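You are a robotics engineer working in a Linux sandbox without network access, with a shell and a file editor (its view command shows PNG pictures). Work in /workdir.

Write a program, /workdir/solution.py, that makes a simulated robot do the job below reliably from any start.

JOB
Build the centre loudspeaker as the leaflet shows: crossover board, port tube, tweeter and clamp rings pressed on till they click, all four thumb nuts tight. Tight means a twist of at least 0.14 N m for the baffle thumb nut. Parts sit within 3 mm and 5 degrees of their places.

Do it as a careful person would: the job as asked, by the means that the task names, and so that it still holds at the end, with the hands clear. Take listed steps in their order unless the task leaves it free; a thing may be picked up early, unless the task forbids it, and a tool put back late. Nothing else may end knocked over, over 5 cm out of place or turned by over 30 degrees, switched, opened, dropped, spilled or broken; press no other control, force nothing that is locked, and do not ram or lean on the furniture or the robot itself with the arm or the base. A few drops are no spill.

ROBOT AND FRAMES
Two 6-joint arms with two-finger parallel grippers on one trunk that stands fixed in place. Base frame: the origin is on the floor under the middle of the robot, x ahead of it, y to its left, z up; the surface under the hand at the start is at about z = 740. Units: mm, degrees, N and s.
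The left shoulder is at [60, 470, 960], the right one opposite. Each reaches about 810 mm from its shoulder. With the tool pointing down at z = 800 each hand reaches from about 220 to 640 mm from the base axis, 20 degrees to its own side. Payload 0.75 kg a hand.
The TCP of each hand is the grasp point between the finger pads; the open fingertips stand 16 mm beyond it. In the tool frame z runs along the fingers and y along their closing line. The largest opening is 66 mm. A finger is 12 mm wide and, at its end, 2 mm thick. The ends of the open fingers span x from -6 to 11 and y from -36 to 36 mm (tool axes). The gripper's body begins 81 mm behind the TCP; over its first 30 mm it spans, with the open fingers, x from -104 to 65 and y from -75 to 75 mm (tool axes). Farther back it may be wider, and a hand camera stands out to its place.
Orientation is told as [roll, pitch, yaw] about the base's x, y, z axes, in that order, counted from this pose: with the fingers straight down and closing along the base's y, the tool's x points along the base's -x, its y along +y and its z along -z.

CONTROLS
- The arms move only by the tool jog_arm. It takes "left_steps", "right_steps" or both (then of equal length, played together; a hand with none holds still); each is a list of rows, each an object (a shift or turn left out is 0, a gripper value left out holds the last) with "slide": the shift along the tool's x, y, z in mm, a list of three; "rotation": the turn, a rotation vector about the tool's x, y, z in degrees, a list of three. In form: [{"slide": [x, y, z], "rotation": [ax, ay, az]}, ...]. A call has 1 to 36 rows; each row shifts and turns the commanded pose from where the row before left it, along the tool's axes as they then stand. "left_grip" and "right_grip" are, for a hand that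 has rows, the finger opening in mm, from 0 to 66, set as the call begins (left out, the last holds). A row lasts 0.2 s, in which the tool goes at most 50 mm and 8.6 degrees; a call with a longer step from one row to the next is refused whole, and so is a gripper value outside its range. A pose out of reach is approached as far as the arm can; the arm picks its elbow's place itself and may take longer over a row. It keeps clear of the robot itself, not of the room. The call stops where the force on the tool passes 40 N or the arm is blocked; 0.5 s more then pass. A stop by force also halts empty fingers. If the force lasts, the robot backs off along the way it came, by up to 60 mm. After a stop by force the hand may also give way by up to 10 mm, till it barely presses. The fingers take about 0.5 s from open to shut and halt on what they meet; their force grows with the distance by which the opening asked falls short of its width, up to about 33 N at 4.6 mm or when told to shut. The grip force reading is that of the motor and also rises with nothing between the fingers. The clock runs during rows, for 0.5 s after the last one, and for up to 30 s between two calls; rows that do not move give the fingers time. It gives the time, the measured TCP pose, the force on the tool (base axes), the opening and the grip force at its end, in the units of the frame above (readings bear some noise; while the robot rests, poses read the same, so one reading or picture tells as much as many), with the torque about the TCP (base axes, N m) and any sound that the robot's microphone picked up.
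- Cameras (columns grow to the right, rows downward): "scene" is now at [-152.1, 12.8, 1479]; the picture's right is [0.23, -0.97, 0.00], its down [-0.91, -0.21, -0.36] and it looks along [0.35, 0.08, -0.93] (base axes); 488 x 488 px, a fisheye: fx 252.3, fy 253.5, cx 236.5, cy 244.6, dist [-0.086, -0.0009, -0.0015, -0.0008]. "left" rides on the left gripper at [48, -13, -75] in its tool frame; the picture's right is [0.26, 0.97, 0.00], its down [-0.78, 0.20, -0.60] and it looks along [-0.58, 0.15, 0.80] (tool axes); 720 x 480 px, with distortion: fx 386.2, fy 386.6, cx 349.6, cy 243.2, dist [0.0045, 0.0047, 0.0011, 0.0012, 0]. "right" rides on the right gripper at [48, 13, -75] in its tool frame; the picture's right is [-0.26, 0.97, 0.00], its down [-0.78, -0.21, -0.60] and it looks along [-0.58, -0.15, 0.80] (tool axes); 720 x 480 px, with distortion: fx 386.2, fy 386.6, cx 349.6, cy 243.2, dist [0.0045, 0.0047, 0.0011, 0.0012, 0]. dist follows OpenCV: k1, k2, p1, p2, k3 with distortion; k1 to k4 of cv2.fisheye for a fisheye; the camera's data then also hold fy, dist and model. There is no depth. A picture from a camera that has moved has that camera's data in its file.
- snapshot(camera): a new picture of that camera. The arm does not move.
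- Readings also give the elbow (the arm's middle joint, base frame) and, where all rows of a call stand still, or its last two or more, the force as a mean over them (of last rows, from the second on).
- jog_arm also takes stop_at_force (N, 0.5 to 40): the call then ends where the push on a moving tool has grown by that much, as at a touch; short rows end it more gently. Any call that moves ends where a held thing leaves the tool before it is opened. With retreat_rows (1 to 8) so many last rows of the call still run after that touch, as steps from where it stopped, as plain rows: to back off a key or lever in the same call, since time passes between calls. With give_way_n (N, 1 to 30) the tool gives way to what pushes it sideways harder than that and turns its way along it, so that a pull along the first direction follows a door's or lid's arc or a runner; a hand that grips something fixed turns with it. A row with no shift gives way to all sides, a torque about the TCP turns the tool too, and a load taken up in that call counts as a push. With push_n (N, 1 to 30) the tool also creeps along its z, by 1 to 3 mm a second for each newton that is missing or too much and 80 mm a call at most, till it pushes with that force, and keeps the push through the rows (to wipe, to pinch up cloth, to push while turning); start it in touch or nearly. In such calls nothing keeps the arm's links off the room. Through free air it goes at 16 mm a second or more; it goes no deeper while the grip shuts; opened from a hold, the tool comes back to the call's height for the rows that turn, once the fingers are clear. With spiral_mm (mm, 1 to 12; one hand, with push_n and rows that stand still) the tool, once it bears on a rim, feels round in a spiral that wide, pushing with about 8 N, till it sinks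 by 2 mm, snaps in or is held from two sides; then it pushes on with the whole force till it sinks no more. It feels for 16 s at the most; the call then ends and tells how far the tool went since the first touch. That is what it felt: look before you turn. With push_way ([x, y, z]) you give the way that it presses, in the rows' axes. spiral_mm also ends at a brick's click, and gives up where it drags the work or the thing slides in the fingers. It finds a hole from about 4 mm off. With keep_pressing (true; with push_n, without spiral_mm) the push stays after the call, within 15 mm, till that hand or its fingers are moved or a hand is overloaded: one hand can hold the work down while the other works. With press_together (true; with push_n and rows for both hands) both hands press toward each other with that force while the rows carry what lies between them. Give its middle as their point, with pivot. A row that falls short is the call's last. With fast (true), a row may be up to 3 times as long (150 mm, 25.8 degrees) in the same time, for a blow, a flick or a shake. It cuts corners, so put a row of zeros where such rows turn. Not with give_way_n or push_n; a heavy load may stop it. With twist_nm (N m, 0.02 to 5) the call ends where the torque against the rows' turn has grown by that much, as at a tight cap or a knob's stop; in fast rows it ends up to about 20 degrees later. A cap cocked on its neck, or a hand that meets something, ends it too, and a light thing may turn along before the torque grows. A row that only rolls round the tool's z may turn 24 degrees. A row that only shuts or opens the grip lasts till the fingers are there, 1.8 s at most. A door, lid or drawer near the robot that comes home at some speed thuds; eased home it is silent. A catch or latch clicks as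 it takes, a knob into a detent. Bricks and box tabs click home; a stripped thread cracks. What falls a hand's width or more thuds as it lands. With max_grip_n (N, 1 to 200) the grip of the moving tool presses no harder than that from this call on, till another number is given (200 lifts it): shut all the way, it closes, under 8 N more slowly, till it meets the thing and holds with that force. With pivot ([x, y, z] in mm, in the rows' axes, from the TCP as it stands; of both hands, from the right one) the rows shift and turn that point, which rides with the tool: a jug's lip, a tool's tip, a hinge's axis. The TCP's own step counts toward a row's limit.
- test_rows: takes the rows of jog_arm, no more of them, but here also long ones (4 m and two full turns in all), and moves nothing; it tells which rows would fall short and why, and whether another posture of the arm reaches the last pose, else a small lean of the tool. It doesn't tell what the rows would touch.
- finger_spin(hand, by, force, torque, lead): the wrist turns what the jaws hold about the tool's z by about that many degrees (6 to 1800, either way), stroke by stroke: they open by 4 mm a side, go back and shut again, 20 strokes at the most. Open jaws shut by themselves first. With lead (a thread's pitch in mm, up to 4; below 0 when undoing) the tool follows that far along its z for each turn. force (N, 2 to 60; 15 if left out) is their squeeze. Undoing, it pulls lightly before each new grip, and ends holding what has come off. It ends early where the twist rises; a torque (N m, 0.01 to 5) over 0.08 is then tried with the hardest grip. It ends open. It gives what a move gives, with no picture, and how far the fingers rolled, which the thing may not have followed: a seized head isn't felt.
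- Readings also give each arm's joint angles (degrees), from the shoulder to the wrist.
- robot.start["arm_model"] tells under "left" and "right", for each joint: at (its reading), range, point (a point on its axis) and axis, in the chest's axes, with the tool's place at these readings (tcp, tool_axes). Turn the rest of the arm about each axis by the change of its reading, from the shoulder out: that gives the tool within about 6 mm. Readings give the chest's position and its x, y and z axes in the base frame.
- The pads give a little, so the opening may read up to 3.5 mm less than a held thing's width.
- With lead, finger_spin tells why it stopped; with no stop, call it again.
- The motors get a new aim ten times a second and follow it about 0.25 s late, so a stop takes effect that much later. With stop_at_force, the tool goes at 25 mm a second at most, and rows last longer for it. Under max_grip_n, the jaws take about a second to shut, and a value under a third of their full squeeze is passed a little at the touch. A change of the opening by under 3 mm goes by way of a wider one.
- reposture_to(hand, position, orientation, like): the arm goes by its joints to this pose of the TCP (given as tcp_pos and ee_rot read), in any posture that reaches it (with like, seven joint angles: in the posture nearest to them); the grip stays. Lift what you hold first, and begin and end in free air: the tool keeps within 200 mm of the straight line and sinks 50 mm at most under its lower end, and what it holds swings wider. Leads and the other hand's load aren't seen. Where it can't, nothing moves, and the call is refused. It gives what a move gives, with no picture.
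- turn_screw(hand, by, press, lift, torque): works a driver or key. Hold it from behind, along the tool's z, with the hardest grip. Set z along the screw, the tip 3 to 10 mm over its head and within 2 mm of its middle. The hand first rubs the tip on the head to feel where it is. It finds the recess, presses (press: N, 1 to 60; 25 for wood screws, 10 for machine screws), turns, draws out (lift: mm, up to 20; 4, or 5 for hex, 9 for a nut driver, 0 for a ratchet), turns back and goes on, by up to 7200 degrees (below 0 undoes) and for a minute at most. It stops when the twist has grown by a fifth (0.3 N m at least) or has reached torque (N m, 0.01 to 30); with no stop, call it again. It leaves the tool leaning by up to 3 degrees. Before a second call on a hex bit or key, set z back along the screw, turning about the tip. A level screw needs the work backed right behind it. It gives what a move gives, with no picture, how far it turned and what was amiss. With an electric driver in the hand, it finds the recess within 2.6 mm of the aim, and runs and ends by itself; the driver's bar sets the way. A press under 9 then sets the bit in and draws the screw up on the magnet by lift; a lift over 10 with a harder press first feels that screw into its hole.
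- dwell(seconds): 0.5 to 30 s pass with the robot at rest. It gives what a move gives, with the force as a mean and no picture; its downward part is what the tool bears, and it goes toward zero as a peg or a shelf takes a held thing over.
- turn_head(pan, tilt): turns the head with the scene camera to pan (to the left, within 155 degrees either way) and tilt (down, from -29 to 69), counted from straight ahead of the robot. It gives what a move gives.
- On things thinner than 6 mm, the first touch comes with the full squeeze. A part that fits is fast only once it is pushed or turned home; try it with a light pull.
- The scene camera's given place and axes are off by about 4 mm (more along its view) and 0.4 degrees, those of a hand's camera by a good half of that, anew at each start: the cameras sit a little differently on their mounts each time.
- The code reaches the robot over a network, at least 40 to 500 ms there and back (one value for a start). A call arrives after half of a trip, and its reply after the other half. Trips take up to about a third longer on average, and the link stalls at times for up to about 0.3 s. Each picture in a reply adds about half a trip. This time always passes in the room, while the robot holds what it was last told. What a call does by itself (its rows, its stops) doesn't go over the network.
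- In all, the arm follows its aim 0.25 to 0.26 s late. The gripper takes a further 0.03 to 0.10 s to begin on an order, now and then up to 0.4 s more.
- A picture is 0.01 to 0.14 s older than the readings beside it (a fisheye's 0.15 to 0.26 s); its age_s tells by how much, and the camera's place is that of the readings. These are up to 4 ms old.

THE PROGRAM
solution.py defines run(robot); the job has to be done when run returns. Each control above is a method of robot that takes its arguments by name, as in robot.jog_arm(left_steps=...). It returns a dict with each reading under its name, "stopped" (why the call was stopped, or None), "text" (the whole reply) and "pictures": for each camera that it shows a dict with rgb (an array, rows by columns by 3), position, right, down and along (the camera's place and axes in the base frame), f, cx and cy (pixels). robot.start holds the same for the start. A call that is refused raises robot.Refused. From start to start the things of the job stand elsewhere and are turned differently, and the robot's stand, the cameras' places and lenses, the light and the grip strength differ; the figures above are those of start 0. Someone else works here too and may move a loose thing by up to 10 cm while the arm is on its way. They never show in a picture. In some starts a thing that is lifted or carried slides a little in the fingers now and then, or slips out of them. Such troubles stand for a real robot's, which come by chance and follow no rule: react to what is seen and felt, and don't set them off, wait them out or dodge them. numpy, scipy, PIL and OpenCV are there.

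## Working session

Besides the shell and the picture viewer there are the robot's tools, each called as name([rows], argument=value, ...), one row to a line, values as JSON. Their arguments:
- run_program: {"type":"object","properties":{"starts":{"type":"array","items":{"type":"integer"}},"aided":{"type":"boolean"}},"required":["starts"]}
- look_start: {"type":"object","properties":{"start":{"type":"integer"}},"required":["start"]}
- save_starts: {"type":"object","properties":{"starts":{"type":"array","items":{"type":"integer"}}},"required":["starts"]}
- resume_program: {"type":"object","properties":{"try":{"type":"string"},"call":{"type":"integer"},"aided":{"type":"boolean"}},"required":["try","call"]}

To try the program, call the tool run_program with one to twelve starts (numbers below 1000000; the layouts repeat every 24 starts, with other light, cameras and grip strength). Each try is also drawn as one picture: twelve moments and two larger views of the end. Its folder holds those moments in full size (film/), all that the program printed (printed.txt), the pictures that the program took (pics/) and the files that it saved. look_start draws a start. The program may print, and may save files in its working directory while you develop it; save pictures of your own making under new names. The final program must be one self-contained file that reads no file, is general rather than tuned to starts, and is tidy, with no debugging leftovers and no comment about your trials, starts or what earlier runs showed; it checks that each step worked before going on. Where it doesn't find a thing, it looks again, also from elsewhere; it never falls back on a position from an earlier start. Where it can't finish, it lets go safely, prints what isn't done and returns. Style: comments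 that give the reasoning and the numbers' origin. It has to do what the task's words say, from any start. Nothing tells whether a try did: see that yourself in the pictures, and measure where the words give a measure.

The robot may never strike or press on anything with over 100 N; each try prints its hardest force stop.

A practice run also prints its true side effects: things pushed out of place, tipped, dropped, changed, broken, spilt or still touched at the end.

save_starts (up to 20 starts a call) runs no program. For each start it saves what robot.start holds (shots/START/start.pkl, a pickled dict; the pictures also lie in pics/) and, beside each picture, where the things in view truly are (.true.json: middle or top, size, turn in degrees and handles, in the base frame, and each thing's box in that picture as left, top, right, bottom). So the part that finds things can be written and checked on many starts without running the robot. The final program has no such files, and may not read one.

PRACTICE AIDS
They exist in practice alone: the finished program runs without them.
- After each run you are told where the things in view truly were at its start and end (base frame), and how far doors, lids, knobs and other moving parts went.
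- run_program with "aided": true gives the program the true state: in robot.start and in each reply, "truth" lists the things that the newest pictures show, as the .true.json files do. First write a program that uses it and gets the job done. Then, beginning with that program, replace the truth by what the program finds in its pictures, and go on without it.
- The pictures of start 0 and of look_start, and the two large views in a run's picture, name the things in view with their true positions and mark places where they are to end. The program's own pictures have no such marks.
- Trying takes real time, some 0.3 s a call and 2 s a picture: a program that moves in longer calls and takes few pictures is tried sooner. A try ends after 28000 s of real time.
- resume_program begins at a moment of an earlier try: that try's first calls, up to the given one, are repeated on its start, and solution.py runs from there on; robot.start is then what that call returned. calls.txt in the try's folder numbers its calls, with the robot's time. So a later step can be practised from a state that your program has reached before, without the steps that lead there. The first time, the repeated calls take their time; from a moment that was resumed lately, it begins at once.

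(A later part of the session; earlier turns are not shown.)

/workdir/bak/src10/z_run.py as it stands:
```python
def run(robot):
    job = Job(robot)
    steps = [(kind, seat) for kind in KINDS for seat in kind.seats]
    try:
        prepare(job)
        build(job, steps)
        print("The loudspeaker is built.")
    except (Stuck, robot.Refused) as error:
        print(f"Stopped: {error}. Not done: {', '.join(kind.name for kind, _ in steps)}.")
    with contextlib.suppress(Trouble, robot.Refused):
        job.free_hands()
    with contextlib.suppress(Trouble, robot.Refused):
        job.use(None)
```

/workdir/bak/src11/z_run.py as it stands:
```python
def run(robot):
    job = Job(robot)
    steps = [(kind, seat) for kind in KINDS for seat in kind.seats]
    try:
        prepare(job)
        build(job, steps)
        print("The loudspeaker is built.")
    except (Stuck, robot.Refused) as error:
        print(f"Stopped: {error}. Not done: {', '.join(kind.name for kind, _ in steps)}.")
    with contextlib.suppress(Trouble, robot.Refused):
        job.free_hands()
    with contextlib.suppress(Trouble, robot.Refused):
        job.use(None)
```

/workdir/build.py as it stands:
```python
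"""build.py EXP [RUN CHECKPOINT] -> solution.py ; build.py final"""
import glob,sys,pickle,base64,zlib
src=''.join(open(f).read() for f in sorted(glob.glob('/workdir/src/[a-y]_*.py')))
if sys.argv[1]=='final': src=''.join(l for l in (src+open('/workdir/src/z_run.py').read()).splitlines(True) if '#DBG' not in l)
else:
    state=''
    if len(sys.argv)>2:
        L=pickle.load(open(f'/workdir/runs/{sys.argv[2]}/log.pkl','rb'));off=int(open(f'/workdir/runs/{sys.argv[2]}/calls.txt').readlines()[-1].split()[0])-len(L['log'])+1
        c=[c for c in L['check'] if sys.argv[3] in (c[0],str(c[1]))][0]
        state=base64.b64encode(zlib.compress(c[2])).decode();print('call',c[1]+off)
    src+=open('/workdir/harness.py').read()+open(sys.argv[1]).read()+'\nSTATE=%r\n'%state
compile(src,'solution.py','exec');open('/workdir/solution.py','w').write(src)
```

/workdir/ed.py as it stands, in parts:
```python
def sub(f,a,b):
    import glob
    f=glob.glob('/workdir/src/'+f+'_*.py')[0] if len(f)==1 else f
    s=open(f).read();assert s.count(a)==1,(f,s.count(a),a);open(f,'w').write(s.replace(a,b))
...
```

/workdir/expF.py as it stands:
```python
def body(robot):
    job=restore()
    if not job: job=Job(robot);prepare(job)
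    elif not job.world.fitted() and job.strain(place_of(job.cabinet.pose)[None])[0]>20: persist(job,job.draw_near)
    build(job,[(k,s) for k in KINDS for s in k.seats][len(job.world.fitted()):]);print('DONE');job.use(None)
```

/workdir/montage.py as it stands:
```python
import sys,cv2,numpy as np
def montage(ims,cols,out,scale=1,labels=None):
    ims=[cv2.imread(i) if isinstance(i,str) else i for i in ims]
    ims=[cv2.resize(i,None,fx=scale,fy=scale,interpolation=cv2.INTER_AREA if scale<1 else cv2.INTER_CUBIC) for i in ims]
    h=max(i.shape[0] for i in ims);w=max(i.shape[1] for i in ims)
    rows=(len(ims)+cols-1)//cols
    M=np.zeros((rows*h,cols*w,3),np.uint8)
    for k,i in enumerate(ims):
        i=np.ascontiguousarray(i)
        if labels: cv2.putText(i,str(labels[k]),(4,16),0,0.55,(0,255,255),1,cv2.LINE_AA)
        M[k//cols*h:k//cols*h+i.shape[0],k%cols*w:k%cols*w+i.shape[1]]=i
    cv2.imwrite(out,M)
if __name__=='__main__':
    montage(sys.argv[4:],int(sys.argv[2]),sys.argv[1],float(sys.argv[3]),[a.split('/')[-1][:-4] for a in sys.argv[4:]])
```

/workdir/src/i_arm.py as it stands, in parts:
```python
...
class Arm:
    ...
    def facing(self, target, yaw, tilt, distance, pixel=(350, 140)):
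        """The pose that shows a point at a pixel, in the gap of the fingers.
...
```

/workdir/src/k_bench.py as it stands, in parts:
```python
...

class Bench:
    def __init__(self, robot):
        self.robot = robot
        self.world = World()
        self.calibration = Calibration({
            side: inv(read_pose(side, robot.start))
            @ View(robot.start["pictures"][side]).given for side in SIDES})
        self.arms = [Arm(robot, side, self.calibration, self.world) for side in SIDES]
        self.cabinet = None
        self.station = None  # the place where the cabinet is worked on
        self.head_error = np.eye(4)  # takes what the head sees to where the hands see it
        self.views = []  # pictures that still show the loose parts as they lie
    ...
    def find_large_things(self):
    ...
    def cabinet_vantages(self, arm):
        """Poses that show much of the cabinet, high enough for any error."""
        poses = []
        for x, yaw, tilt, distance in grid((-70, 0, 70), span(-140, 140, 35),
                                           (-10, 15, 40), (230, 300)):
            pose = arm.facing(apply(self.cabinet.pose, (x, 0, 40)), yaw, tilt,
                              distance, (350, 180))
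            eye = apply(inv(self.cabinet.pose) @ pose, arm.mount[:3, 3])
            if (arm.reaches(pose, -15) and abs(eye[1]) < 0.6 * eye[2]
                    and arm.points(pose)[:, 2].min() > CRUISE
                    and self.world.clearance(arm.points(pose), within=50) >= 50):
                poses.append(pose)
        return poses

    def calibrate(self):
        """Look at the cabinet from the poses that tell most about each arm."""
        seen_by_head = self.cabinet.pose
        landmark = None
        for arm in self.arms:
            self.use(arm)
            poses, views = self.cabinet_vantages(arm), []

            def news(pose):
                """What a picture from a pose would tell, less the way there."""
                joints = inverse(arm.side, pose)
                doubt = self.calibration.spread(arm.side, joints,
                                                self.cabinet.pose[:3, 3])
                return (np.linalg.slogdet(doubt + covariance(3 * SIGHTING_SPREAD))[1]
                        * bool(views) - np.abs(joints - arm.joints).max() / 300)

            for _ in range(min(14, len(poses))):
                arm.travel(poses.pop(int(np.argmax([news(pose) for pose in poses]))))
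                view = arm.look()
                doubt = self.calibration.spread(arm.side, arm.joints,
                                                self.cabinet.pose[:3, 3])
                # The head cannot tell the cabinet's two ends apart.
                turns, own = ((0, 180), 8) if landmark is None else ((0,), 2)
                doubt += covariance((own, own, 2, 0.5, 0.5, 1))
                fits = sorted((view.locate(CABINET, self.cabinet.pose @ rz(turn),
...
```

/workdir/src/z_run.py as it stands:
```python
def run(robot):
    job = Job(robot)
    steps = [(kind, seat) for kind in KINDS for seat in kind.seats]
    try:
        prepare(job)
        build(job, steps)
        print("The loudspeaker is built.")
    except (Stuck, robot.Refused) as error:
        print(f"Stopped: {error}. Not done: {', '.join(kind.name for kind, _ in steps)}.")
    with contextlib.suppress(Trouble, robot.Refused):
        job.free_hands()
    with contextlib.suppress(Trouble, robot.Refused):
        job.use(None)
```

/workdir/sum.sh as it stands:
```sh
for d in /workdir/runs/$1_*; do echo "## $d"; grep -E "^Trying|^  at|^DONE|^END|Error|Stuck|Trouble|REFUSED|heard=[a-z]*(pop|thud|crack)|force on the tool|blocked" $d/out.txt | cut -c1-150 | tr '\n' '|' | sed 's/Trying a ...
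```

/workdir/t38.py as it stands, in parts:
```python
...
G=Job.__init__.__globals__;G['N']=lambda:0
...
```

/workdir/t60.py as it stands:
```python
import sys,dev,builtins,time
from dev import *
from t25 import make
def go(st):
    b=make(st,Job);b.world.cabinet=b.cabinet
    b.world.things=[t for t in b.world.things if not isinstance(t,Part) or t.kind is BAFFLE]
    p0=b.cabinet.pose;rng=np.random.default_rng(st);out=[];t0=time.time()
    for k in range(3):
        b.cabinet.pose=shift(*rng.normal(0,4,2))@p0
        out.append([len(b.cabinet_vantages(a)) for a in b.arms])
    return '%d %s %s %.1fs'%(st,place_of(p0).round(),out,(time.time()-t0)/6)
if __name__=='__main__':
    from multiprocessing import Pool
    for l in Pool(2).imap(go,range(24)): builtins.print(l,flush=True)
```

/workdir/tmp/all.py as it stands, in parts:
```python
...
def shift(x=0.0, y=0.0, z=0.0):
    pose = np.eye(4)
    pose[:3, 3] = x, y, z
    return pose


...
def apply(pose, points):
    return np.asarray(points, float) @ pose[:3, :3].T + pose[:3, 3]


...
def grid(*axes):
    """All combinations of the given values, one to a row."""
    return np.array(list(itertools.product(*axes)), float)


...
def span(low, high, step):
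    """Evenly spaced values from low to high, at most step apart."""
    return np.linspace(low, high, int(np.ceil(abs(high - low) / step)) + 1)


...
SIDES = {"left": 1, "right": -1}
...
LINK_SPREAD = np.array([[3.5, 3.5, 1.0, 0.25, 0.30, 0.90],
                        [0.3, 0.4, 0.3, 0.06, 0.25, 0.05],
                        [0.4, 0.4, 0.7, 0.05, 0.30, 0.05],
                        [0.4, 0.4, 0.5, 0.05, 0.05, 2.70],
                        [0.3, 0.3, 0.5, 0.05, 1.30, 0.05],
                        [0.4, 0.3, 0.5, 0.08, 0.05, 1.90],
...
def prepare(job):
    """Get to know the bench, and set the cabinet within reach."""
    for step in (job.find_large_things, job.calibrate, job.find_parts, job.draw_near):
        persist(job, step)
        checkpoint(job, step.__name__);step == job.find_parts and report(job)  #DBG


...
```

```bash
cd /workdir && cat ed.py && python3 - <<'E'
from ed import *
sub('k','''        poses = []
        for x, yaw, tilt, distance in grid((-70, 0, 70), span(-140, 140, 35),
                                           (-10, 15, 40), (230, 300)):
            pose = arm.facing(apply(self.cabinet.pose, (x, 0, 40)), yaw, tilt,
                              distance, (350, 180))
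''','''        even = grid((-70, 0, 70), span(-140, 140, 35), (-10, 15, 40), (230, 300))
        # The farther hand reaches few of these, so others make up the number.
        others = self.dice.uniform((-100, -160, -15, 220), (100, 160, 45, 330), (5000, 4))
        poses = []
        for n, (x, yaw, tilt, distance) in enumerate(np.vstack([even, others])):
            if n >= len(even) and len(poses) >= VANTAGES:
                break
            pose = arm.facing(apply(self.cabinet.pose, (x, 0, 40)), yaw, tilt,
                              distance, (350, 180))
''')
sub('k','''

class Bench:
''','''
VANTAGES = 14  # tried by each hand at most, to get eight good pictures of the cabinet


class Bench:
''')
sub('k','range(min(14, len(poses)))','range(min(VANTAGES, len(poses)))')
sub('k','''        seen_by_head = self.cabinet.pose
        landmark = None
''','''        self.find_large_things()
        seen_by_head = self.cabinet.pose
        landmark, self.views = None, []
''')
sub('o','(job.find_large_things, job.calibrate,','(job.calibrate,')
E
sed -n 1,12p src/k_bench.py; sed -n 66,98p src/k_bench.py; grep -n "def facing" -A16 src/i_arm.py; grep -n "def park" -A22 src/i_arm.py; OMP_NUM_THREADS=1 python3 t60.py
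```

```text
def sub(f,a,b):
    import glob
    f=glob.glob('/workdir/src/'+f+'_*.py')[0] if len(f)==1 else f
    s=open(f).read();assert s.count(a)==1,(f,s.count(a),a);open(f,'w').write(s.replace(a,b))
def cut(f,a,z,b):
    """replace from a up to (not including) z; z None: to the end"""
    import glob
    f=glob.glob('/workdir/src/'+f+'_*.py')[0] if len(f)==1 else f
    s=open(f).read();assert s.count(a)==1,(f,s.count(a),a);i=s.index(a);j=len(s) if z is None else s.index(z,i+1);open(f,'w').write(s[:i]+b+s[j:])
# ----------------------------------------------------------------------------
# Getting to know the bench: the large things, the arms' errors, the parts.
# ----------------------------------------------------------------------------

VANTAGES = 14  # tried by each hand at most, to get eight good pictures of the cabinet


class Bench:
    def __init__(self, robot):
        self.robot = robot
        self.world = World()
        self.calibration = Calibration({
        self.cabinet = self.world.cabinet = found["cabinet"]
        self.cabinet.shape = CABINET

    def cabinet_vantages(self, arm):
        """Poses that show much of the cabinet, high enough for any error."""
        even = grid((-70, 0, 70), span(-140, 140, 35), (-10, 15, 40), (230, 300))
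        # The farther hand reaches few of these, so others make up the number.
        others = self.dice.uniform((-100, -160, -15, 220), (100, 160, 45, 330), (5000, 4))
        poses = []
        for n, (x, yaw, tilt, distance) in enumerate(np.vstack([even, others])):
            if n >= len(even) and len(poses) >= VANTAGES:
                break
            pose = arm.facing(apply(self.cabinet.pose, (x, 0, 40)), yaw, tilt,
                              distance, (350, 180))
            eye = apply(inv(self.cabinet.pose) @ pose, arm.mount[:3, 3])
            if (arm.reaches(pose, -15) and abs(eye[1]) < 0.6 * eye[2]
                    and arm.points(pose)[:, 2].min() > CRUISE
                    and self.world.clearance(arm.points(pose), within=50) >= 50):
                poses.append(pose)
        return poses

    def calibrate(self):
        """Look at the cabinet from the poses that tell most about each arm."""
        self.find_large_things()
        seen_by_head = self.cabinet.pose
        landmark, self.views = None, []
        for arm in self.arms:
            self.use(arm)
            poses, views = self.cabinet_vantages(arm), []

            def news(pose):
                """What a picture from a pose would tell, less the way there."""
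                joints = inverse(arm.side, pose)
300:    def facing(self, target, yaw, tilt, distance, pixel=(350, 140)):
301-        """The pose that shows a point at a pixel, in the gap of the fingers.
302-
303-        The fingers lean away from the shoulder by tilt.
304-        """
305-        out = heading(np.subtract(target, shoulder(self.side)))
306-        pose = rz(out) @ ry(-tilt) @ rz(yaw) @ DOWN
307-        ray = unit([(pixel[0] - 350) / 386, (pixel[1] - 243) / 386, 1])
308-        return shift(*(target - apply(pose @ self.mount, ray * distance))) @ pose
309-
310-
296:    def park(self):
297-        """Go out of the other arm's way and out of the head's view."""
298-        self.travel(flat_pose(300, 540 * SIDES[self.side], 1040) @ DOWN)
299-
300-    def facing(self, target, yaw, tilt, distance, pixel=(350, 140)):
301-        """The pose that shows a point at a pixel, in the gap of the fingers.
302-
303-        The fingers lean away from the shoulder by tilt.
304-        """
305-        out = heading(np.subtract(target, shoulder(self.side)))
306-        pose = rz(out) @ ry(-tilt) @ rz(yaw) @ DOWN
307-        ray = unit([(pixel[0] - 350) / 386, (pixel[1] - 243) / 386, 1])
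308-        return shift(*(target - apply(pose @ self.mount, ray * distance))) @ pose
309-
310-
0 [542. 108. -90.] [[34, 14], [34, 14], [35, 14]] 0.1s
1 [495.  60. -90.] [[34, 17], [34, 19], [34, 17]] 0.1s
2 [ 487.  -57. -167.] [[18, 41], [18, 42], [18, 36]] 0.1s
3 [ 556.   14. -111.] [[17, 20], [18, 21], [18, 21]] 0.0s
4 [508. 140. -88.] [[49, 14], [47, 14], [47, 14]] 0.1s
5 [533.  90.  88.] [[34, 14], [34, 14], [34, 14]] 0.1s
6 [504.  91.  91.] [[38, 14], [44, 15], [36, 14]] 0.0s
7 [505. 156. -89.] [[49, 14], [48, 14], [48, 14]] 0.1s
8 [450.  64. -90.] [[49, 29], [49, 28], [49, 28]] 0.1s
9 [544.  22. -61.] [[28, 16], [29, 16], [25, 16]] 0.0s
10 [484.  62. -94.] [[34, 23], [35, 21], [34, 21]] 0.1s
11 [419. 127. -31.] [[74, 14], [73, 14], [74, 14]] 0.1s
12 [450.  14. -90.] [[36, 33], [35, 33], [36, 36]] 0.1s
13 [598. 113. -93.] [[23, 14], [24, 14], [24, 14]] 0.1s
14 [450. -36. -90.] [[29, 40], [29, 47], [30, 40]] 0.1s
15 [450.  64. -90.] [[49, 28], [48, 27], [49, 25]] 0.1s
16 [528.  55. -86.] [[33, 15], [32, 14], [29, 14]] 0.0s
17 [391. 138.  50.] [[72, 19], [72, 22], [72, 20]] 0.1s
18 [552. -37.  -9.] [[15, 23], [15, 23], [15, 23]] 0.0s
19 [500. 164. -90.] [[56, 14], [50, 14], [50, 14]] 0.1s
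20 [450.  14. -90.] [[36, 34], [34, 33], [34, 36]] 0.1s
21 [549. 148. -93.] [[37, 14], [40, 14], [38, 14]] 0.1s
22 [487.   6. -88.] [[31, 28], [32, 28], [28, 27]] 0.1s
23 [498.  34.   8.] [[31, 23], [29, 25], [29, 24]] 0.1s
```

```bash
cd /workdir && cat > t61.py <<'E'
"""dry planning with random arm errors"""
import sys,dev,builtins,time
from dev import *
import t38
from t25 import make as make0
def go(a):
    st,seed=a
    def make(st,cls):
        b=make0(st,cls);rng=np.random.default_rng(seed*100+st);b.dice=rng
        for s in SIDES: b.calibration.errors[s]=rng.normal(0,1,LINK_SPREAD.shape)*LINK_SPREAD
        off=shift(*rng.normal(0,3,2))
        for t in b.world.things: t.pose=shift(*rng.normal(0,0.7,2))@off@t.pose
        b.world.edge=shift(rng.normal(0,4))@off@b.world.edge
        return b
    t38.make=make
    try: return '%d/'%seed+t38.go(st)
    except Exception as e: return '%d/%d !!!EXC %r'%(seed,st,e)
if __name__=='__main__':
    t38.G['print']=lambda *a,**k:None
    from multiprocessing import Pool
    for l in Pool(2).imap(go,[(st,seed) for seed in range(int(sys.argv[1]),int(sys.argv[2])) for st in range(24)]): builtins.print(l,flush=True)
E
OMP_NUM_THREADS=1 timeout 560 python3 t61.py 1 8 > tmp/t61.txt; wc -l tmp/t61.txt; grep '!!' tmp/t61.txt | cut -c1-260
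```

```text
56 tmp/t61.txt
1/14 s0 [pad l30] [nut r0] [nut r10] RAKE !!!no hand gets the thumb nut to its place [[567.0, -469.0]] [tube r10] 32s
2/8 s0 RAKE [nut r38] [nut r44 180>90] [nut l44 90>0] RAKE RAKE !!!no hand gets the thumb nut to its place [[365.0, -99.0]] [tube r0] [ring r30] 35s
2/14 s0 [pad l20] [nut r0] [nut r10] RAKE !!!no hand gets the thumb nut to its place [[566.0, -471.0]] [tube r10] 29s
```

```bash
cd /workdir && python3 build.py expF.py && (OMP_NUM_THREADS=1 nohup nice python3 t61.py 3 12 > tmp/t61b.txt 2>&1 &)
```

```text
(no output)
```

run_program(starts=[85,109,117,96,100,103,115,101,104,107,110,102], aided=true)

```text
start 85: the program ran to its end; ended at 2419 s after 1287 calls; force stops 0; side effects: none; picture: runs/036_start85/film.png
truly, at the start (base frame, mm): speaker cabinet middle [598.0, 119.0, 788.0], turned -93.0 degrees; window brace middle [522.0, 385.0, 778.0], turned -6.0 degrees; front baffle middle [504.0, 528.0, 762.0], turned -6.0 degrees; felt pad middle [420.0, 142.0, 751.0], turned 174.0 degrees; felt pad middle [336.0, 182.0, 751.0], turned -158.0 degrees; woofer middle [455.0, 40.0, 761.0], turned 120.0 degrees; woofer middle [312.0, -223.0, 761.0], turned -160.0 degrees; crossover board middle [583.0, 412.0, 757.0], turned 160.0 degrees; tweeter middle [361.0, -4.0, 752.0], turned 0.0 degrees; port tube middle [665.0, -212.0, 767.0], turned 9.0 degrees; clamp ring middle [504.0, -191.0, 752.0], turned 57.0 degrees; clamp ring middle [662.0, -344.0, 746.0], turned 16.0 degrees; baffle thumb nut middle [455.0, -335.0, 750.0], turned 19.0 degrees; baffle thumb nut middle [403.0, -359.0, 747.0], turned -129.0 degrees; baffle thumb nut middle [643.0, -158.0, 747.0], turned 47.0 degrees; speaker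 driver tray middle [470.0, -190.0, 746.0], turned -90.0 degrees
truly, at the end (base frame, mm): speaker cabinet middle [364.0, 108.0, 788.0], turned -93.0 degrees; front baffle middle [363.0, 102.0, 819.0], turned -93.0 degrees; woofer middle [366.0, 148.0, 811.0], turned -32.0 degrees; woofer middle [360.0, 28.0, 811.0], turned 16.0 degrees; tweeter middle [363.0, 88.0, 821.0], turned 43.0 degrees; port tube middle [368.0, 206.0, 806.0], turned 36.0 degrees; clamp ring middle [366.0, 148.0, 830.0], turned 25.0 degrees; clamp ring middle [360.0, 28.0, 830.0], turned 62.0 degrees; baffle thumb nut middle [414.0, 234.0, 831.0], turned 160.0 degrees; orange plug middle [350.0, -521.0, 746.0], turned -175.0 degrees; orange plug middle [390.0, -521.0, 746.0], turned -80.0 degrees; red plug middle [424.0, -521.0, 746.0], turned -6.0 degrees; orange lead middle [370.0, -663.0, 742.0]; red plug middle [464.0, -521.0, 746.0], turned -144.0 degrees; red lead middle [444.0, -663.0, 742.0]; yellow plug middle [498.0, -521.0, 746.0], turned -175.0 degrees

start 109: the program ran to its end; ended at 2418 s after 1305 calls; force stops 0; side effects: none; picture: runs/036_start109/film.png
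truly, at the start (base frame, mm): speaker cabinet middle [598.0, 119.0, 788.0], turned -93.0 degrees; window brace middle [522.0, 386.0, 778.0], turned -6.0 degrees; front baffle middle [504.0, 528.0, 762.0], turned -6.0 degrees; felt pad middle [420.0, 142.0, 751.0], turned 174.0 degrees; felt pad middle [336.0, 182.0, 751.0], turned -158.0 degrees; woofer middle [455.0, 40.0, 761.0], turned 120.0 degrees; woofer middle [312.0, -223.0, 761.0], turned -160.0 degrees; crossover board middle [583.0, 413.0, 757.0], turned 160.0 degrees; tweeter middle [361.0, -4.0, 752.0], turned 0.0 degrees; port tube middle [665.0, -212.0, 767.0], turned 9.0 degrees; clamp ring middle [504.0, -191.0, 752.0], turned 57.0 degrees; clamp ring middle [662.0, -343.0, 746.0], turned 16.0 degrees; baffle thumb nut middle [455.0, -335.0, 750.0], turned 19.0 degrees; baffle thumb nut middle [403.0, -359.0, 747.0], turned -129.0 degrees; baffle thumb nut middle [643.0, -158.0, 747.0], turned 47.0 degrees; speaker driver tray middle [470.0, -190.0, 746.0], turned -90.0 degrees
truly, at the end (base frame, mm): speaker cabinet middle [364.0, 108.0, 788.0], turned -100.0 degrees; front baffle middle [363.0, 102.0, 819.0], turned -100.0 degrees; woofer middle [371.0, 147.0, 811.0], turned 140.0 degrees; woofer middle [350.0, 29.0, 811.0], turned 56.0 degrees; tweeter middle [361.0, 88.0, 821.0], turned 20.0 degrees; port tube middle [381.0, 204.0, 806.0], turned 44.0 degrees; clamp ring middle [371.0, 147.0, 830.0], turned 18.0 degrees; clamp ring middle [350.0, 29.0, 830.0], turned 53.0 degrees; baffle thumb nut middle [382.0, -37.0, 831.0], turned -105.0 degrees; baffle thumb nut middle [429.0, 226.0, 831.0], turned 95.0 degrees; orange plug middle [350.0, -521.0, 746.0], turned -175.0 degrees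; orange plug middle [390.0, -521.0, 746.0], turned -80.0 degrees; red plug middle [424.0, -521.0, 746.0], turned -6.0 degrees; orange lead middle [370.0, -663.0, 742.0]; red plug middle [464.0, -521.0, 746.0], turned -144.0 degrees; red lead middle [444.0, -663.0, 742.0]

start 117: the program ran to its end; ended at 2596 s after 1241 calls; force stops 0; side effects: none; picture: runs/036_start117/film.png
truly, at the start (base frame, mm): speaker cabinet middle [549.0, 154.0, 788.0], turned -93.0 degrees; window brace middle [522.0, 431.0, 778.0], turned 1.0 degrees; front baffle middle [488.0, 570.0, 762.0], turned 1.0 degrees; felt pad middle [380.0, 428.0, 757.0], turned 1.0 degrees; felt pad middle [397.0, 233.0, 751.0], turned -87.0 degrees; woofer middle [313.0, -64.0, 761.0], turned 122.0 degrees; woofer middle [483.0, -73.0, 767.0], turned -123.0 degrees; crossover board middle [467.0, 427.0, 757.0], turned -72.0 degrees; tweeter middle [368.0, -187.0, 758.0], turned 180.0 degrees; port tube middle [623.0, -165.0, 767.0], turned -102.0 degrees; clamp ring middle [690.0, -260.0, 746.0], turned 9.0 degrees; clamp ring middle [372.0, 46.0, 746.0], turned -93.0 degrees; baffle thumb nut middle [429.0, -164.0, 753.0], turned -32.0 degrees; baffle thumb nut middle [443.0, 164.0, 747.0], turned 60.0 degrees; baffle thumb nut middle [392.0, -303.0, 747.0], turned 173.0 degrees; baffle thumb nut middle [374.0, 105.0, 747.0], turned 81.0 degrees
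truly, at the end (base frame, mm): speaker cabinet middle [358.0, 190.0, 788.0], turned -93.0 degrees; front baffle middle [358.0, 183.0, 819.0], turned -93.0 degrees; woofer middle [361.0, 228.0, 811.0], turned 0.0 degrees; woofer middle [354.0, 109.0, 811.0], turned 144.0 degrees; tweeter middle [358.0, 169.0, 821.0], turned 118.0 degrees; port tube middle [365.0, 287.0, 806.0], turned -31.0 degrees; clamp ring middle [354.0, 109.0, 830.0], turned -138.0 degrees; clamp ring middle [361.0, 229.0, 830.0], turned 92.0 degrees; baffle thumb nut middle [394.0, 47.0, 831.0], turned -121.0 degrees; baffle thumb nut middle [306.0, 53.0, 831.0], turned 29.0 degrees; orange plug middle [350.0, -471.0, 746.0], turned -175.0 degrees; orange plug middle [390.0, -471.0, 746.0], turned -80.0 degrees; orange lead middle [370.0, -613.0, 742.0]; red plug middle [424.0, -471.0, 746.0], turned -6.0 degrees; red lead middle [444.0, -613.0, 742.0]; red plug middle [464.0, -471.0, 746.0], turned -144.0 degrees

start 96: the program ran to its end; ended at 2268 s after 1251 calls; force stops 0; side effects: none; picture: runs/036_start96/film.png
truly, at the start (base frame, mm): speaker cabinet middle [542.0, 114.0, 788.0], turned -90.0 degrees; window brace middle [547.0, 380.0, 778.0], turned -8.0 degrees; front baffle middle [535.0, 523.0, 762.0], turned -8.0 degrees; felt pad middle [417.0, 183.0, 751.0], turned 44.0 degrees; felt pad middle [382.0, 97.0, 751.0], turned -88.0 degrees; woofer middle [425.0, -230.0, 767.0], turned 107.0 degrees; woofer middle [399.0, -3.0, 761.0], turned -15.0 degrees; crossover board middle [661.0, 81.0, 751.0], turned 106.0 degrees; tweeter middle [742.0, -244.0, 752.0], turned 84.0 degrees; port tube middle [489.0, -138.0, 773.0], turned 170.0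 degrees; clamp ring middle [494.0, -405.0, 746.0], turned 12.0 degrees; clamp ring middle [515.0, -200.0, 752.0], turned -90.0 degrees; baffle thumb nut middle [372.0, -370.0, 747.0], turned 165.0 degrees; baffle thumb nut middle [427.0, -294.0, 753.0], turned -58.0 degrees; baffle thumb nut middle [698.0, -331.0, 747.0], turned 52.0 degrees; baffle thumb nut middle [547.0, -146.0, 753.0], turned -5.0 degrees
truly, at the end (base frame, mm): speaker cabinet middle [382.0, 88.0, 788.0], turned -92.0 degrees; front baffle middle [381.0, 82.0, 819.0], turned -92.0 degrees; woofer middle [379.0, 8.0, 811.0], turned 61.0 degrees; woofer middle [383.0, 128.0, 811.0], turned -16.0 degrees; tweeter middle [381.0, 68.0, 821.0], turned -159.0 degrees; port tube middle [385.0, 186.0, 806.0], turned -160.0 degrees; clamp ring middle [379.0, 9.0, 830.0], turned 130.0 degrees; clamp ring middle [383.0, 128.0, 830.0], turned 25.0 degrees; orange plug middle [400.0, -521.0, 746.0], turned -175.0 degrees; orange plug middle [440.0, -521.0, 746.0], turned -80.0 degrees; red plug middle [474.0, -521.0, 746.0], turned -6.0 degrees; orange lead middle [420.0, -663.0, 742.0]; red plug middle [514.0, -521.0, 746.0], turned -144.0 degrees; red lead middle [494.0, -663.0, 742.0]; yellow plug middle [548.0, -521.0, 746.0], turned -175.0 degrees; speaker panel tray middle [525.0, 448.0, 749.0], turned -98.0 degrees

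start 100: the program ran to its end; ended at 2943 s after 1310 calls; force stops 0; side effects: none; picture: runs/036_start100/film.png
truly, at the start (base frame, mm): speaker cabinet middle [508.0, 146.0, 788.0], turned -88.0 degrees; window brace middle [501.0, 429.0, 778.0], turned -1.0 degrees; front baffle middle [470.0, 570.0, 762.0], turned -1.0 degrees; felt pad middle [355.0, 211.0, 751.0], turned -6.0 degrees; felt pad middle [567.0, 441.0, 757.0], turned 98.0 degrees; woofer middle [631.0, 66.0, 761.0], turned -172.0 degrees; woofer middle [538.0, -221.0, 767.0], turned -113.0 degrees; crossover board middle [627.0, 274.0, 751.0], turned -102.0 degrees; tweeter middle [397.0, 4.0, 752.0], turned -105.0 degrees; port tube middle [381.0, -242.0, 773.0], turned -160.0 degrees; clamp ring middle [381.0, -86.0, 752.0], turned 74.0 degrees; clamp ring middle [621.0, -25.0, 746.0], turned 98.0 degrees; baffle thumb nut middle [650.0, 175.0, 747.0], turned -56.0 degrees; baffle thumb nut middle [361.0, 75.0, 747.0], turned 136.0 degrees; baffle thumb nut middle [644.0, -133.0, 747.0], turned 179.0 degrees; speaker driver tray middle [458.0, -168.0, 746.0], turned -92.0 degrees
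truly, at the end (base frame, mm): speaker cabinet middle [378.0, 208.0, 788.0], turned -90.0 degrees; front baffle middle [379.0, 201.0, 819.0], turned -90.0 degrees; woofer middle [379.0, 247.0, 811.0], turned 128.0 degrees; woofer middle [379.0, 128.0, 811.0], turned -84.0 degrees; tweeter middle [379.0, 187.0, 821.0], turned 30.0 degrees; port tube middle [379.0, 305.0, 806.0], turned -116.0 degrees; clamp ring middle [379.0, 247.0, 830.0], turned -90.0 degrees; clamp ring middle [379.0, 127.0, 830.0], turned 52.0 degrees; baffle thumb nut middle [423.0, 68.0, 831.0], turned -177.0 degrees; baffle thumb nut middle [335.0, 67.0, 831.0], turned 138.0 degrees; orange plug middle [350.0, -471.0, 746.0], turned -175.0 degrees; orange plug middle [390.0, -471.0, 746.0], turned -80.0 degrees; orange lead middle [370.0, -613.0, 742.0]; red plug middle [424.0, -471.0, 746.0], turned -6.0 degrees; red lead middle [444.0, -613.0, 742.0]; red plug middle [464.0, -471.0, 746.0], turned -144.0 degrees

start 103: the program ran to its end; ended at 2277 s after 1347 calls; force stops 0; side effects: none; picture: runs/036_start103/film.png
truly, at the start (base frame, mm): speaker cabinet middle [505.0, 162.0, 788.0], turned -89.0 degrees; window brace middle [512.0, 430.0, 778.0], turned 0.0 degrees; front baffle middle [480.0, 570.0, 762.0], turned 0.0 degrees; felt pad middle [419.0, 448.0, 757.0], turned -94.0 degrees; felt pad middle [386.0, 255.0, 751.0], turned -158.0 degrees; woofer middle [701.0, -167.0, 761.0], turned -26.0 degrees; woofer middle [606.0, -315.0, 761.0], turned 155.0 degrees; crossover board middle [585.0, 460.0, 757.0], turned 82.0 degrees; tweeter middle [479.0, -180.0, 758.0], turned 22.0 degrees; port tube middle [619.0, 101.0, 767.0], turned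 58.0 degrees; clamp ring middle [318.0, 106.0, 746.0], turned 143.0 degrees; clamp ring middle [479.0, -347.0, 746.0], turned -145.0 degrees; baffle thumb nut middle [399.0, 53.0, 747.0], turned 76.0 degrees; baffle thumb nut middle [386.0, 146.0, 747.0], turned -173.0 degrees; baffle thumb nut middle [392.0, -310.0, 747.0], turned -116.0 degrees; baffle thumb nut middle [292.0, -101.0, 747.0], turned -147.0 degrees
truly, at the end (base frame, mm): speaker cabinet middle [360.0, 209.0, 788.0], turned -91.0 degrees; front baffle middle [360.0, 203.0, 819.0], turned -91.0 degrees; woofer middle [360.0, 249.0, 811.0], turned 49.0 degrees; woofer middle [358.0, 129.0, 811.0], turned 155.0 degrees; tweeter middle [359.0, 189.0, 821.0], turned 127.0 degrees; port tube middle [361.0, 307.0, 806.0], turned -106.0 degrees; clamp ring middle [360.0, 249.0, 830.0], turned 173.0 degrees; clamp ring middle [359.0, 129.0, 830.0], turned 16.0 degrees; baffle thumb nut middle [403.0, 68.0, 831.0], turned -88.0 degrees; baffle thumb nut middle [315.0, 69.0, 831.0], turned 135.0 degrees; orange plug middle [350.0, -471.0, 746.0], turned -175.0 degrees; orange lead middle [370.0, -613.0, 742.0]; orange plug middle [390.0, -471.0, 746.0], turned -80.0 degrees; red plug middle [424.0, -471.0, 746.0], turned -6.0 degrees; red lead middle [444.0, -613.0, 742.0]; red plug middle [464.0, -471.0, 746.0], turned -144.0 degrees

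start 115: the program ran to its end; ended at 2682 s after 1325 calls; force stops 0; side effects: none; picture: runs/036_start115/film.png
truly, at the start (base frame, mm): speaker cabinet middle [500.0, 170.0, 788.0], turned -90.0 degrees; window brace middle [512.0, 430.0, 778.0], turned 0.0 degrees; front baffle middle [480.0, 570.0, 762.0], turned 0.0 degrees; felt pad middle [370.0, 430.0, 757.0], turned 0.0 degrees; felt pad middle [445.0, 430.0, 757.0], turned 0.0 degrees; woofer middle [359.0, -49.0, 767.0], turned -144.0 degrees; woofer middle [625.0, 92.0, 761.0], turned 53.0 degrees; crossover board middle [376.0, 290.0, 751.0], turned -34.0 degrees; tweeter middle [646.0, -73.0, 752.0], turned -177.0 degrees; port tube middle [690.0, -281.0, 767.0], turned 132.0 degrees; clamp ring middle [376.0, 179.0, 746.0], turned -41.0 degrees; clamp ring middle [677.0, -178.0, 746.0], turned 20.0 degrees; baffle thumb nut middle [439.0, -340.0, 747.0], turned -93.0 degrees; baffle thumb nut middle [554.0, -152.0, 753.0], turned 171.0 degrees; baffle thumb nut middle [283.0, -193.0, 747.0], turned 161.0 degrees; speaker driver tray middle [470.0, -140.0, 746.0], turned -90.0 degrees
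truly, at the end (base frame, mm): speaker cabinet middle [353.0, 209.0, 788.0], turned -92.0 degrees; front baffle middle [353.0, 202.0, 819.0], turned -92.0 degrees; woofer middle [355.0, 248.0, 811.0], turned 48.0 degrees; woofer middle [351.0, 128.0, 811.0], turned -76.0 degrees; tweeter middle [353.0, 188.0, 821.0], turned -150.0 degrees; port tube middle [358.0, 306.0, 806.0], turned -110.0 degrees; clamp ring middle [355.0, 248.0, 830.0], turned 2.0 degrees; clamp ring middle [350.0, 128.0, 830.0], turned 107.0 degrees; baffle thumb nut middle [303.0, 71.0, 831.0], turned 142.0 degrees; baffle thumb nut middle [391.0, 67.0, 831.0], turned 160.0 degrees; orange plug middle [350.0, -471.0, 746.0], turned -175.0 degrees; orange plug middle [390.0, -471.0, 746.0], turned -80.0 degrees; orange lead middle [370.0, -613.0, 742.0]; red plug middle [424.0, -471.0, 746.0], turned -6.0 degrees; red lead middle [444.0, -613.0, 742.0]; red plug middle [464.0, -471.0, 746.0], turned -144.0 degrees

start 101: the program ran to its end; ended at 2152 s after 1246 calls; force stops 0; side effects: none; picture: runs/036_start101/film.png
truly, at the start (base frame, mm): speaker cabinet middle [533.0, 84.0, 788.0], turned 88.0 degrees; window brace middle [512.0, 330.0, 778.0], turned 0.0 degrees; front baffle middle [480.0, 470.0, 762.0], turned 0.0 degrees; felt pad middle [370.0, 330.0, 757.0], turned 0.0 degrees; felt pad middle [393.0, 158.0, 751.0], turned 37.0 degrees; woofer middle [310.0, -233.0, 761.0], turned -5.0 degrees; woofer middle [627.0, -123.0, 761.0], turned -154.0 degrees; crossover board middle [580.0, 330.0, 757.0], turned -90.0 degrees; tweeter middle [575.0, -281.0, 758.0], turned -78.0 degrees; port tube middle [397.0, -7.0, 767.0], turned -11.0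 degrees; clamp ring middle [473.0, -170.0, 752.0], turned 77.0 degrees; clamp ring middle [414.0, -318.0, 752.0], turned -158.0 degrees; baffle thumb nut middle [652.0, -332.0, 747.0], turned 16.0 degrees; baffle thumb nut middle [368.0, 65.0, 747.0], turned 63.0 degrees; baffle thumb nut middle [349.0, -396.0, 747.0], turned 55.0 degrees; baffle thumb nut middle [636.0, -242.0, 747.0], turned -169.0 degrees
truly, at the end (base frame, mm): speaker cabinet middle [359.0, 67.0, 788.0], turned 89.0 degrees; front baffle middle [360.0, 73.0, 819.0], turned 89.0 degrees; woofer middle [359.0, 26.0, 811.0], turned -160.0 degrees; woofer middle [361.0, 147.0, 811.0], turned 70.0 degrees; tweeter middle [360.0, 87.0, 821.0], turned -140.0 degrees; port tube middle [358.0, -31.0, 806.0], turned -16.0 degrees; clamp ring middle [361.0, 147.0, 830.0], turned 5.0 degrees; clamp ring middle [359.0, 27.0, 830.0], turned 63.0 degrees; baffle thumb nut middle [318.0, 208.0, 831.0], turned 69.0 degrees; baffle thumb nut middle [406.0, 207.0, 831.0], turned -126.0 degrees; orange plug middle [350.0, -571.0, 746.0], turned -175.0 degrees; orange plug middle [390.0, -571.0, 746.0], turned -80.0 degrees; red plug middle [424.0, -571.0, 746.0], turned -6.0 degrees; red plug middle [464.0, -571.0, 746.0], turned -144.0 degrees; orange lead middle [370.0, -713.0, 742.0]; yellow plug middle [498.0, -571.0, 746.0], turned -175.0 degrees

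start 104: the program ran to its end; ended at 2319 s after 1335 calls; force stops 0; side effects: none; picture: runs/036_start104/film.png
truly, at the start (base frame, mm): speaker cabinet middle [450.0, 70.0, 788.0], turned -90.0 degrees; window brace middle [462.0, 330.0, 778.0], turned 0.0 degrees; front baffle middle [430.0, 470.0, 762.0], turned 0.0 degrees; felt pad middle [320.0, 330.0, 757.0], turned 0.0 degrees; felt pad middle [607.0, 148.0, 751.0], turned 126.0 degrees; woofer middle [342.0, 105.0, 761.0], turned -114.0 degrees; woofer middle [612.0, -223.0, 761.0], turned -48.0 degrees; crossover board middle [536.0, 370.0, 757.0], turned -95.0 degrees; tweeter middle [336.0, -262.0, 758.0], turned -176.0 degrees; port tube middle [410.0, -208.0, 773.0], turned -171.0 degrees; clamp ring middle [605.0, -136.0, 746.0], turned 86.0 degrees; clamp ring middle [396.0, -398.0, 746.0], turned -92.0 degrees; baffle thumb nut middle [472.0, -95.0, 750.0], turned -170.0 degrees; baffle thumb nut middle [528.0, -85.0, 747.0], turned 18.0 degrees; baffle thumb nut middle [520.0, -197.0, 753.0], turned -129.0 degrees; speaker driver tray middle [420.0, -240.0, 746.0], turned -90.0 degrees
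truly, at the end (base frame, mm): speaker cabinet middle [303.0, 49.0, 788.0], turned -94.0 degrees; front baffle middle [303.0, 42.0, 819.0], turned -94.0 degrees; woofer middle [306.0, 89.0, 811.0], turned -145.0 degrees; woofer middle [299.0, -32.0, 811.0], turned 69.0 degrees; tweeter middle [303.0, 28.0, 821.0], turned -151.0 degrees; port tube middle [310.0, 146.0, 806.0], turned -145.0 degrees; clamp ring middle [306.0, 88.0, 830.0], turned 129.0 degrees; clamp ring middle [299.0, -32.0, 830.0], turned -95.0 degrees; baffle thumb nut middle [355.0, 174.0, 831.0], turned 47.0 degrees; baffle thumb nut middle [251.0, -88.0, 831.0], turned -127.0 degrees; baffle thumb nut middle [338.0, -94.0, 831.0], turned 163.0 degrees; orange plug middle [300.0, -571.0, 746.0], turned -175.0 degrees; orange plug middle [340.0, -571.0, 746.0], turned -80.0 degrees; red plug middle [374.0, -571.0, 746.0], turned -6.0 degrees; red plug middle [414.0, -571.0, 746.0], turned -144.0 degrees; yellow plug middle [448.0, -571.0, 746.0], turned -175.0 degrees

start 107: the program ran to its end; ended at 2451 s after 1293 calls; force stops 0; side effects: none; picture: runs/036_start107/film.png
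truly, at the start (base frame, mm): speaker cabinet middle [414.0, 130.0, 788.0], turned -31.0 degrees; window brace middle [476.0, 378.0, 778.0], turned 4.0 degrees; front baffle middle [433.0, 515.0, 762.0], turned 4.0 degrees; felt pad middle [335.0, 367.0, 757.0], turned 4.0 degrees; felt pad middle [409.0, 373.0, 757.0], turned 4.0 degrees; woofer middle [502.0, -152.0, 767.0], turned -148.0 degrees; woofer middle [638.0, -216.0, 761.0], turned -8.0 degrees; crossover board middle [551.0, 390.0, 757.0], turned 12.0 degrees; tweeter middle [341.0, -165.0, 758.0], turned -26.0 degrees; port tube middle [562.0, -375.0, 767.0], turned -72.0 degrees; clamp ring middle [415.0, -112.0, 752.0], turned -90.0 degrees; clamp ring middle [415.0, -200.0, 752.0], turned -90.0 degrees; baffle thumb nut middle [365.0, -380.0, 747.0], turned -165.0 degrees; baffle thumb nut middle [566.0, -25.0, 747.0], turned -46.0 degrees; baffle thumb nut middle [306.0, -26.0, 747.0], turned -66.0 degrees; baffle thumb nut middle [357.0, -291.0, 753.0], turned 34.0 degrees
truly, at the end (base frame, mm): speaker cabinet middle [378.0, 218.0, 788.0], turned -2.0 degrees; front baffle middle [384.0, 219.0, 819.0], turned -2.0 degrees; woofer middle [338.0, 221.0, 811.0], turned -120.0 degrees; woofer middle [457.0, 216.0, 811.0], turned 35.0 degrees; tweeter middle [398.0, 218.0, 821.0], turned 17.0 degrees; port tube middle [280.0, 223.0, 806.0], turned -14.0 degrees; clamp ring middle [338.0, 221.0, 830.0], turned 88.0 degrees; clamp ring middle [458.0, 216.0, 830.0], turned -47.0 degrees; baffle thumb nut middle [517.0, 169.0, 831.0], turned -112.0 degrees; baffle thumb nut middle [520.0, 257.0, 831.0], turned -5.0 degrees; orange plug middle [300.0, -521.0, 746.0], turned -175.0 degrees;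 orange plug middle [340.0, -521.0, 746.0], turned -80.0 degrees; red plug middle [374.0, -521.0, 746.0], turned -6.0 degrees; red plug middle [414.0, -521.0, 746.0], turned -144.0 degrees; orange lead middle [320.0, -663.0, 742.0]; yellow plug middle [448.0, -521.0, 746.0], turned -175.0 degrees

start 110: the program ran to its end; ended at 2442 s after 1280 calls; force stops 0; side effects: none; picture: runs/036_start110/film.png
truly, at the start (base frame, mm): speaker cabinet middle [450.0, -30.0, 788.0], turned -90.0 degrees; window brace middle [472.0, 232.0, 778.0], turned -1.0 degrees; front baffle middle [441.0, 373.0, 762.0], turned -1.0 degrees; felt pad middle [330.0, 234.0, 757.0], turned -1.0 degrees; felt pad middle [405.0, 233.0, 757.0], turned -1.0 degrees; woofer middle [443.0, -329.0, 767.0], turned -132.0 degrees; woofer middle [417.0, -240.0, 767.0], turned -40.0 degrees; crossover board middle [290.0, 84.0, 751.0], turned -4.0 degrees; tweeter middle [403.0, -500.0, 752.0], turned 26.0 degrees; port tube middle [615.0, -493.0, 767.0], turned -123.0 degrees; clamp ring middle [289.0, -103.0, 746.0], turned -41.0 degrees; clamp ring middle [321.0, -414.0, 752.0], turned 126.0 degrees; baffle thumb nut middle [364.0, -108.0, 747.0], turned 2.0 degrees; baffle thumb nut middle [570.0, -384.0, 750.0], turned -86.0 degrees; baffle thumb nut middle [622.0, -347.0, 747.0], turned -138.0 degrees; baffle thumb nut middle [328.0, -529.0, 747.0], turned 138.0 degrees
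truly, at the end (base frame, mm): speaker cabinet middle [285.0, -2.0, 788.0], turned -90.0 degrees; front baffle middle [285.0, -7.0, 819.0], turned -90.0 degrees; felt pad middle [285.0, 27.0, 760.0], turned 90.0 degrees; woofer middle [285.0, 39.0, 811.0], turned -91.0 degrees; woofer middle [284.0, -81.0, 811.0], turned -10.0 degrees; crossover board middle [285.0, -38.0, 765.0], turned -90.0 degrees; tweeter middle [285.0, -21.0, 821.0], turned 137.0 degrees; port tube middle [285.0, 97.0, 806.0], turned -48.0 degrees; clamp ring middle [285.0, -81.0, 830.0], turned -12.0 degrees; clamp ring middle [285.0, 39.0, 830.0], turned 169.0 degrees; baffle thumb nut middle [329.0, 126.0, 831.0], turned -175.0 degrees; baffle thumb nut middle [329.0, -142.0, 831.0], turned -170.0 degrees; blue gig t-shirt middle [392.0, 699.0, 793.0], its own corners (two of the hem, then the upper outer ends) [[482.0, 669.0, 742.0], [437.0, 687.0, 741.0], [468.0, 759.0, 755.0], [470.0, 737.0, 742.0]], the middle of its top edge [350.0, 698.0, 838.0], 10% lying open; orange plug middle [300.0, -671.0, 746.0], turned -175.0 degrees; orange plug middle [340.0, -671.0, 746.0], turned -80.0 degrees; red plug middle [374.0, -671.0, 746.0], turned -6.0 degrees

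start 102: the program ran to its end; ended at 2275 s after 1251 calls; force stops 0; side effects: none; picture: runs/036_start102/film.png
truly, at the start (base frame, mm): speaker cabinet middle [504.0, 85.0, 788.0], turned 91.0 degrees; window brace middle [510.0, 334.0, 778.0], turned 1.0 degrees; front baffle middle [475.0, 474.0, 762.0], turned 1.0 degrees; felt pad middle [361.0, 189.0, 751.0], turned 134.0 degrees; felt pad middle [423.0, 349.0, 757.0], turned 121.0 degrees; woofer middle [345.0, 43.0, 761.0], turned -29.0 degrees; woofer middle [309.0, -332.0, 761.0], turned -106.0 degrees; crossover board middle [644.0, 126.0, 751.0], turned -104.0 degrees; tweeter middle [390.0, -423.0, 752.0], turned 4.0 degrees; port tube middle [438.0, -248.0, 773.0], turned 100.0 degrees; clamp ring middle [538.0, -434.0, 746.0], turned 148.0 degrees; clamp ring middle [717.0, -308.0, 746.0], turned -4.0 degrees; baffle thumb nut middle [414.0, 65.0, 747.0], turned 16.0 degrees; baffle thumb nut middle [619.0, -430.0, 747.0], turned 19.0 degrees; baffle thumb nut middle [457.0, -427.0, 747.0], turned -178.0 degrees; speaker driver tray middle [466.0, -215.0, 746.0], turned -91.0 degrees
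truly, at the end (base frame, mm): speaker cabinet middle [363.0, 82.0, 788.0], turned 81.0 degrees; front baffle middle [364.0, 87.0, 819.0], turned 80.0 degrees; woofer middle [376.0, 160.0, 811.0], turned 157.0 degrees; woofer middle [356.0, 42.0, 811.0], turned 94.0 degrees; tweeter middle [366.0, 101.0, 821.0], turned 24.0 degrees; port tube middle [346.0, -15.0, 806.0], turned 137.0 degrees; clamp ring middle [356.0, 42.0, 830.0], turned 94.0 degrees; clamp ring middle [376.0, 160.0, 830.0], turned -45.0 degrees; baffle thumb nut middle [429.0, 213.0, 831.0], turned 81.0 degrees; orange plug middle [350.0, -571.0, 746.0], turned -175.0 degrees; orange plug middle [390.0, -571.0, 746.0], turned -80.0 degrees; red plug middle [424.0, -571.0, 746.0], turned -6.0 degrees; red plug middle [464.0, -571.0, 746.0], turned -144.0 degrees; orange lead middle [370.0, -713.0, 742.0]; yellow plug middle [498.0, -571.0, 746.0], turned -175.0 degrees; speaker panel tray middle [476.0, 399.0, 749.0], turned -89.0 degrees
```

```bash
cd /workdir && cat s2.sh && sh s2.sh 036 | cut -c1-420; wc -l tmp/t61b.txt; grep '!!' tmp/t61b.txt | grep -v '^[0-9]*/14 ' | cut -c1-260
```

```text
sh /workdir/sum.sh $1 ${2:-600} | grep -v "^$" | sed 's/END calls//; s/MB.*//' | paste -sd' ' | sed 's/## .workdir.runs./\n/g'

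036_start100 the thumb nut is not between the fingers. @ 952|the tweeter has turned too far in the fingers. @ 1034|the fingers did not get the clamp ring. @ 1231|DONE| 1310  STEP clamp ring 1256 
036_start101 the thumb nut is not between the fingers. @ 685|DONE| 1246  STEP clamp ring 1192 
036_start102 DONE| 1251  STEP clamp ring 1196 
036_start103 DONE| 1347  STEP clamp ring 1294 
036_start104 the cabinet has slid away. @ 972|DONE| 1335  STEP clamp ring 1308 
036_start107 DONE| 1293  STEP clamp ring 1240 
036_start109 DONE| 1305  STEP clamp ring 1272 
036_start110 DONE| 1280  STEP clamp ring 1248 
036_start115 the woofer slipped out of the fingers. @ 1201|DONE| 1325  STEP clamp ring 1271 
036_start117 the woofer slipped out of the fingers. @ 1075|DONE| 1241  STEP clamp ring 1186 
036_start85 DONE| 1287  STEP clamp ring 1252 
036_start96 DONE| 1251  STEP clamp ring 1216
180 tmp/t61b.txt
4/8 s0 RAKE [nut r0] [nut r44 180>90] [nut l44 90>0] RAKE !!!no hand gets the thumb nut to its place [[392.0, -99.0]] [tube r0] [ring r38] 48s
5/8 s0 RAKE [nut r0] [nut r44 180>90] [nut l44 90>0] RAKE !!!no hand gets the thumb nut to its place [[390.0, -92.0]] [tube r0] [ring r38] 55s
7/8 s0 RAKE [nut r0] [nut r38 180>90] [nut l44 90>0] RAKE !!!no hand gets the thumb nut to its place [[392.0, -99.0]] [tube r0] [ring r30] 40s
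9/8 s0 RAKE [nut r0] [nut r38 180>90] [nut l44 90>0] RAKE !!!no hand gets the thumb nut to its place [[390.0, -97.0]] [tube r10] [ring r38] 37s
```

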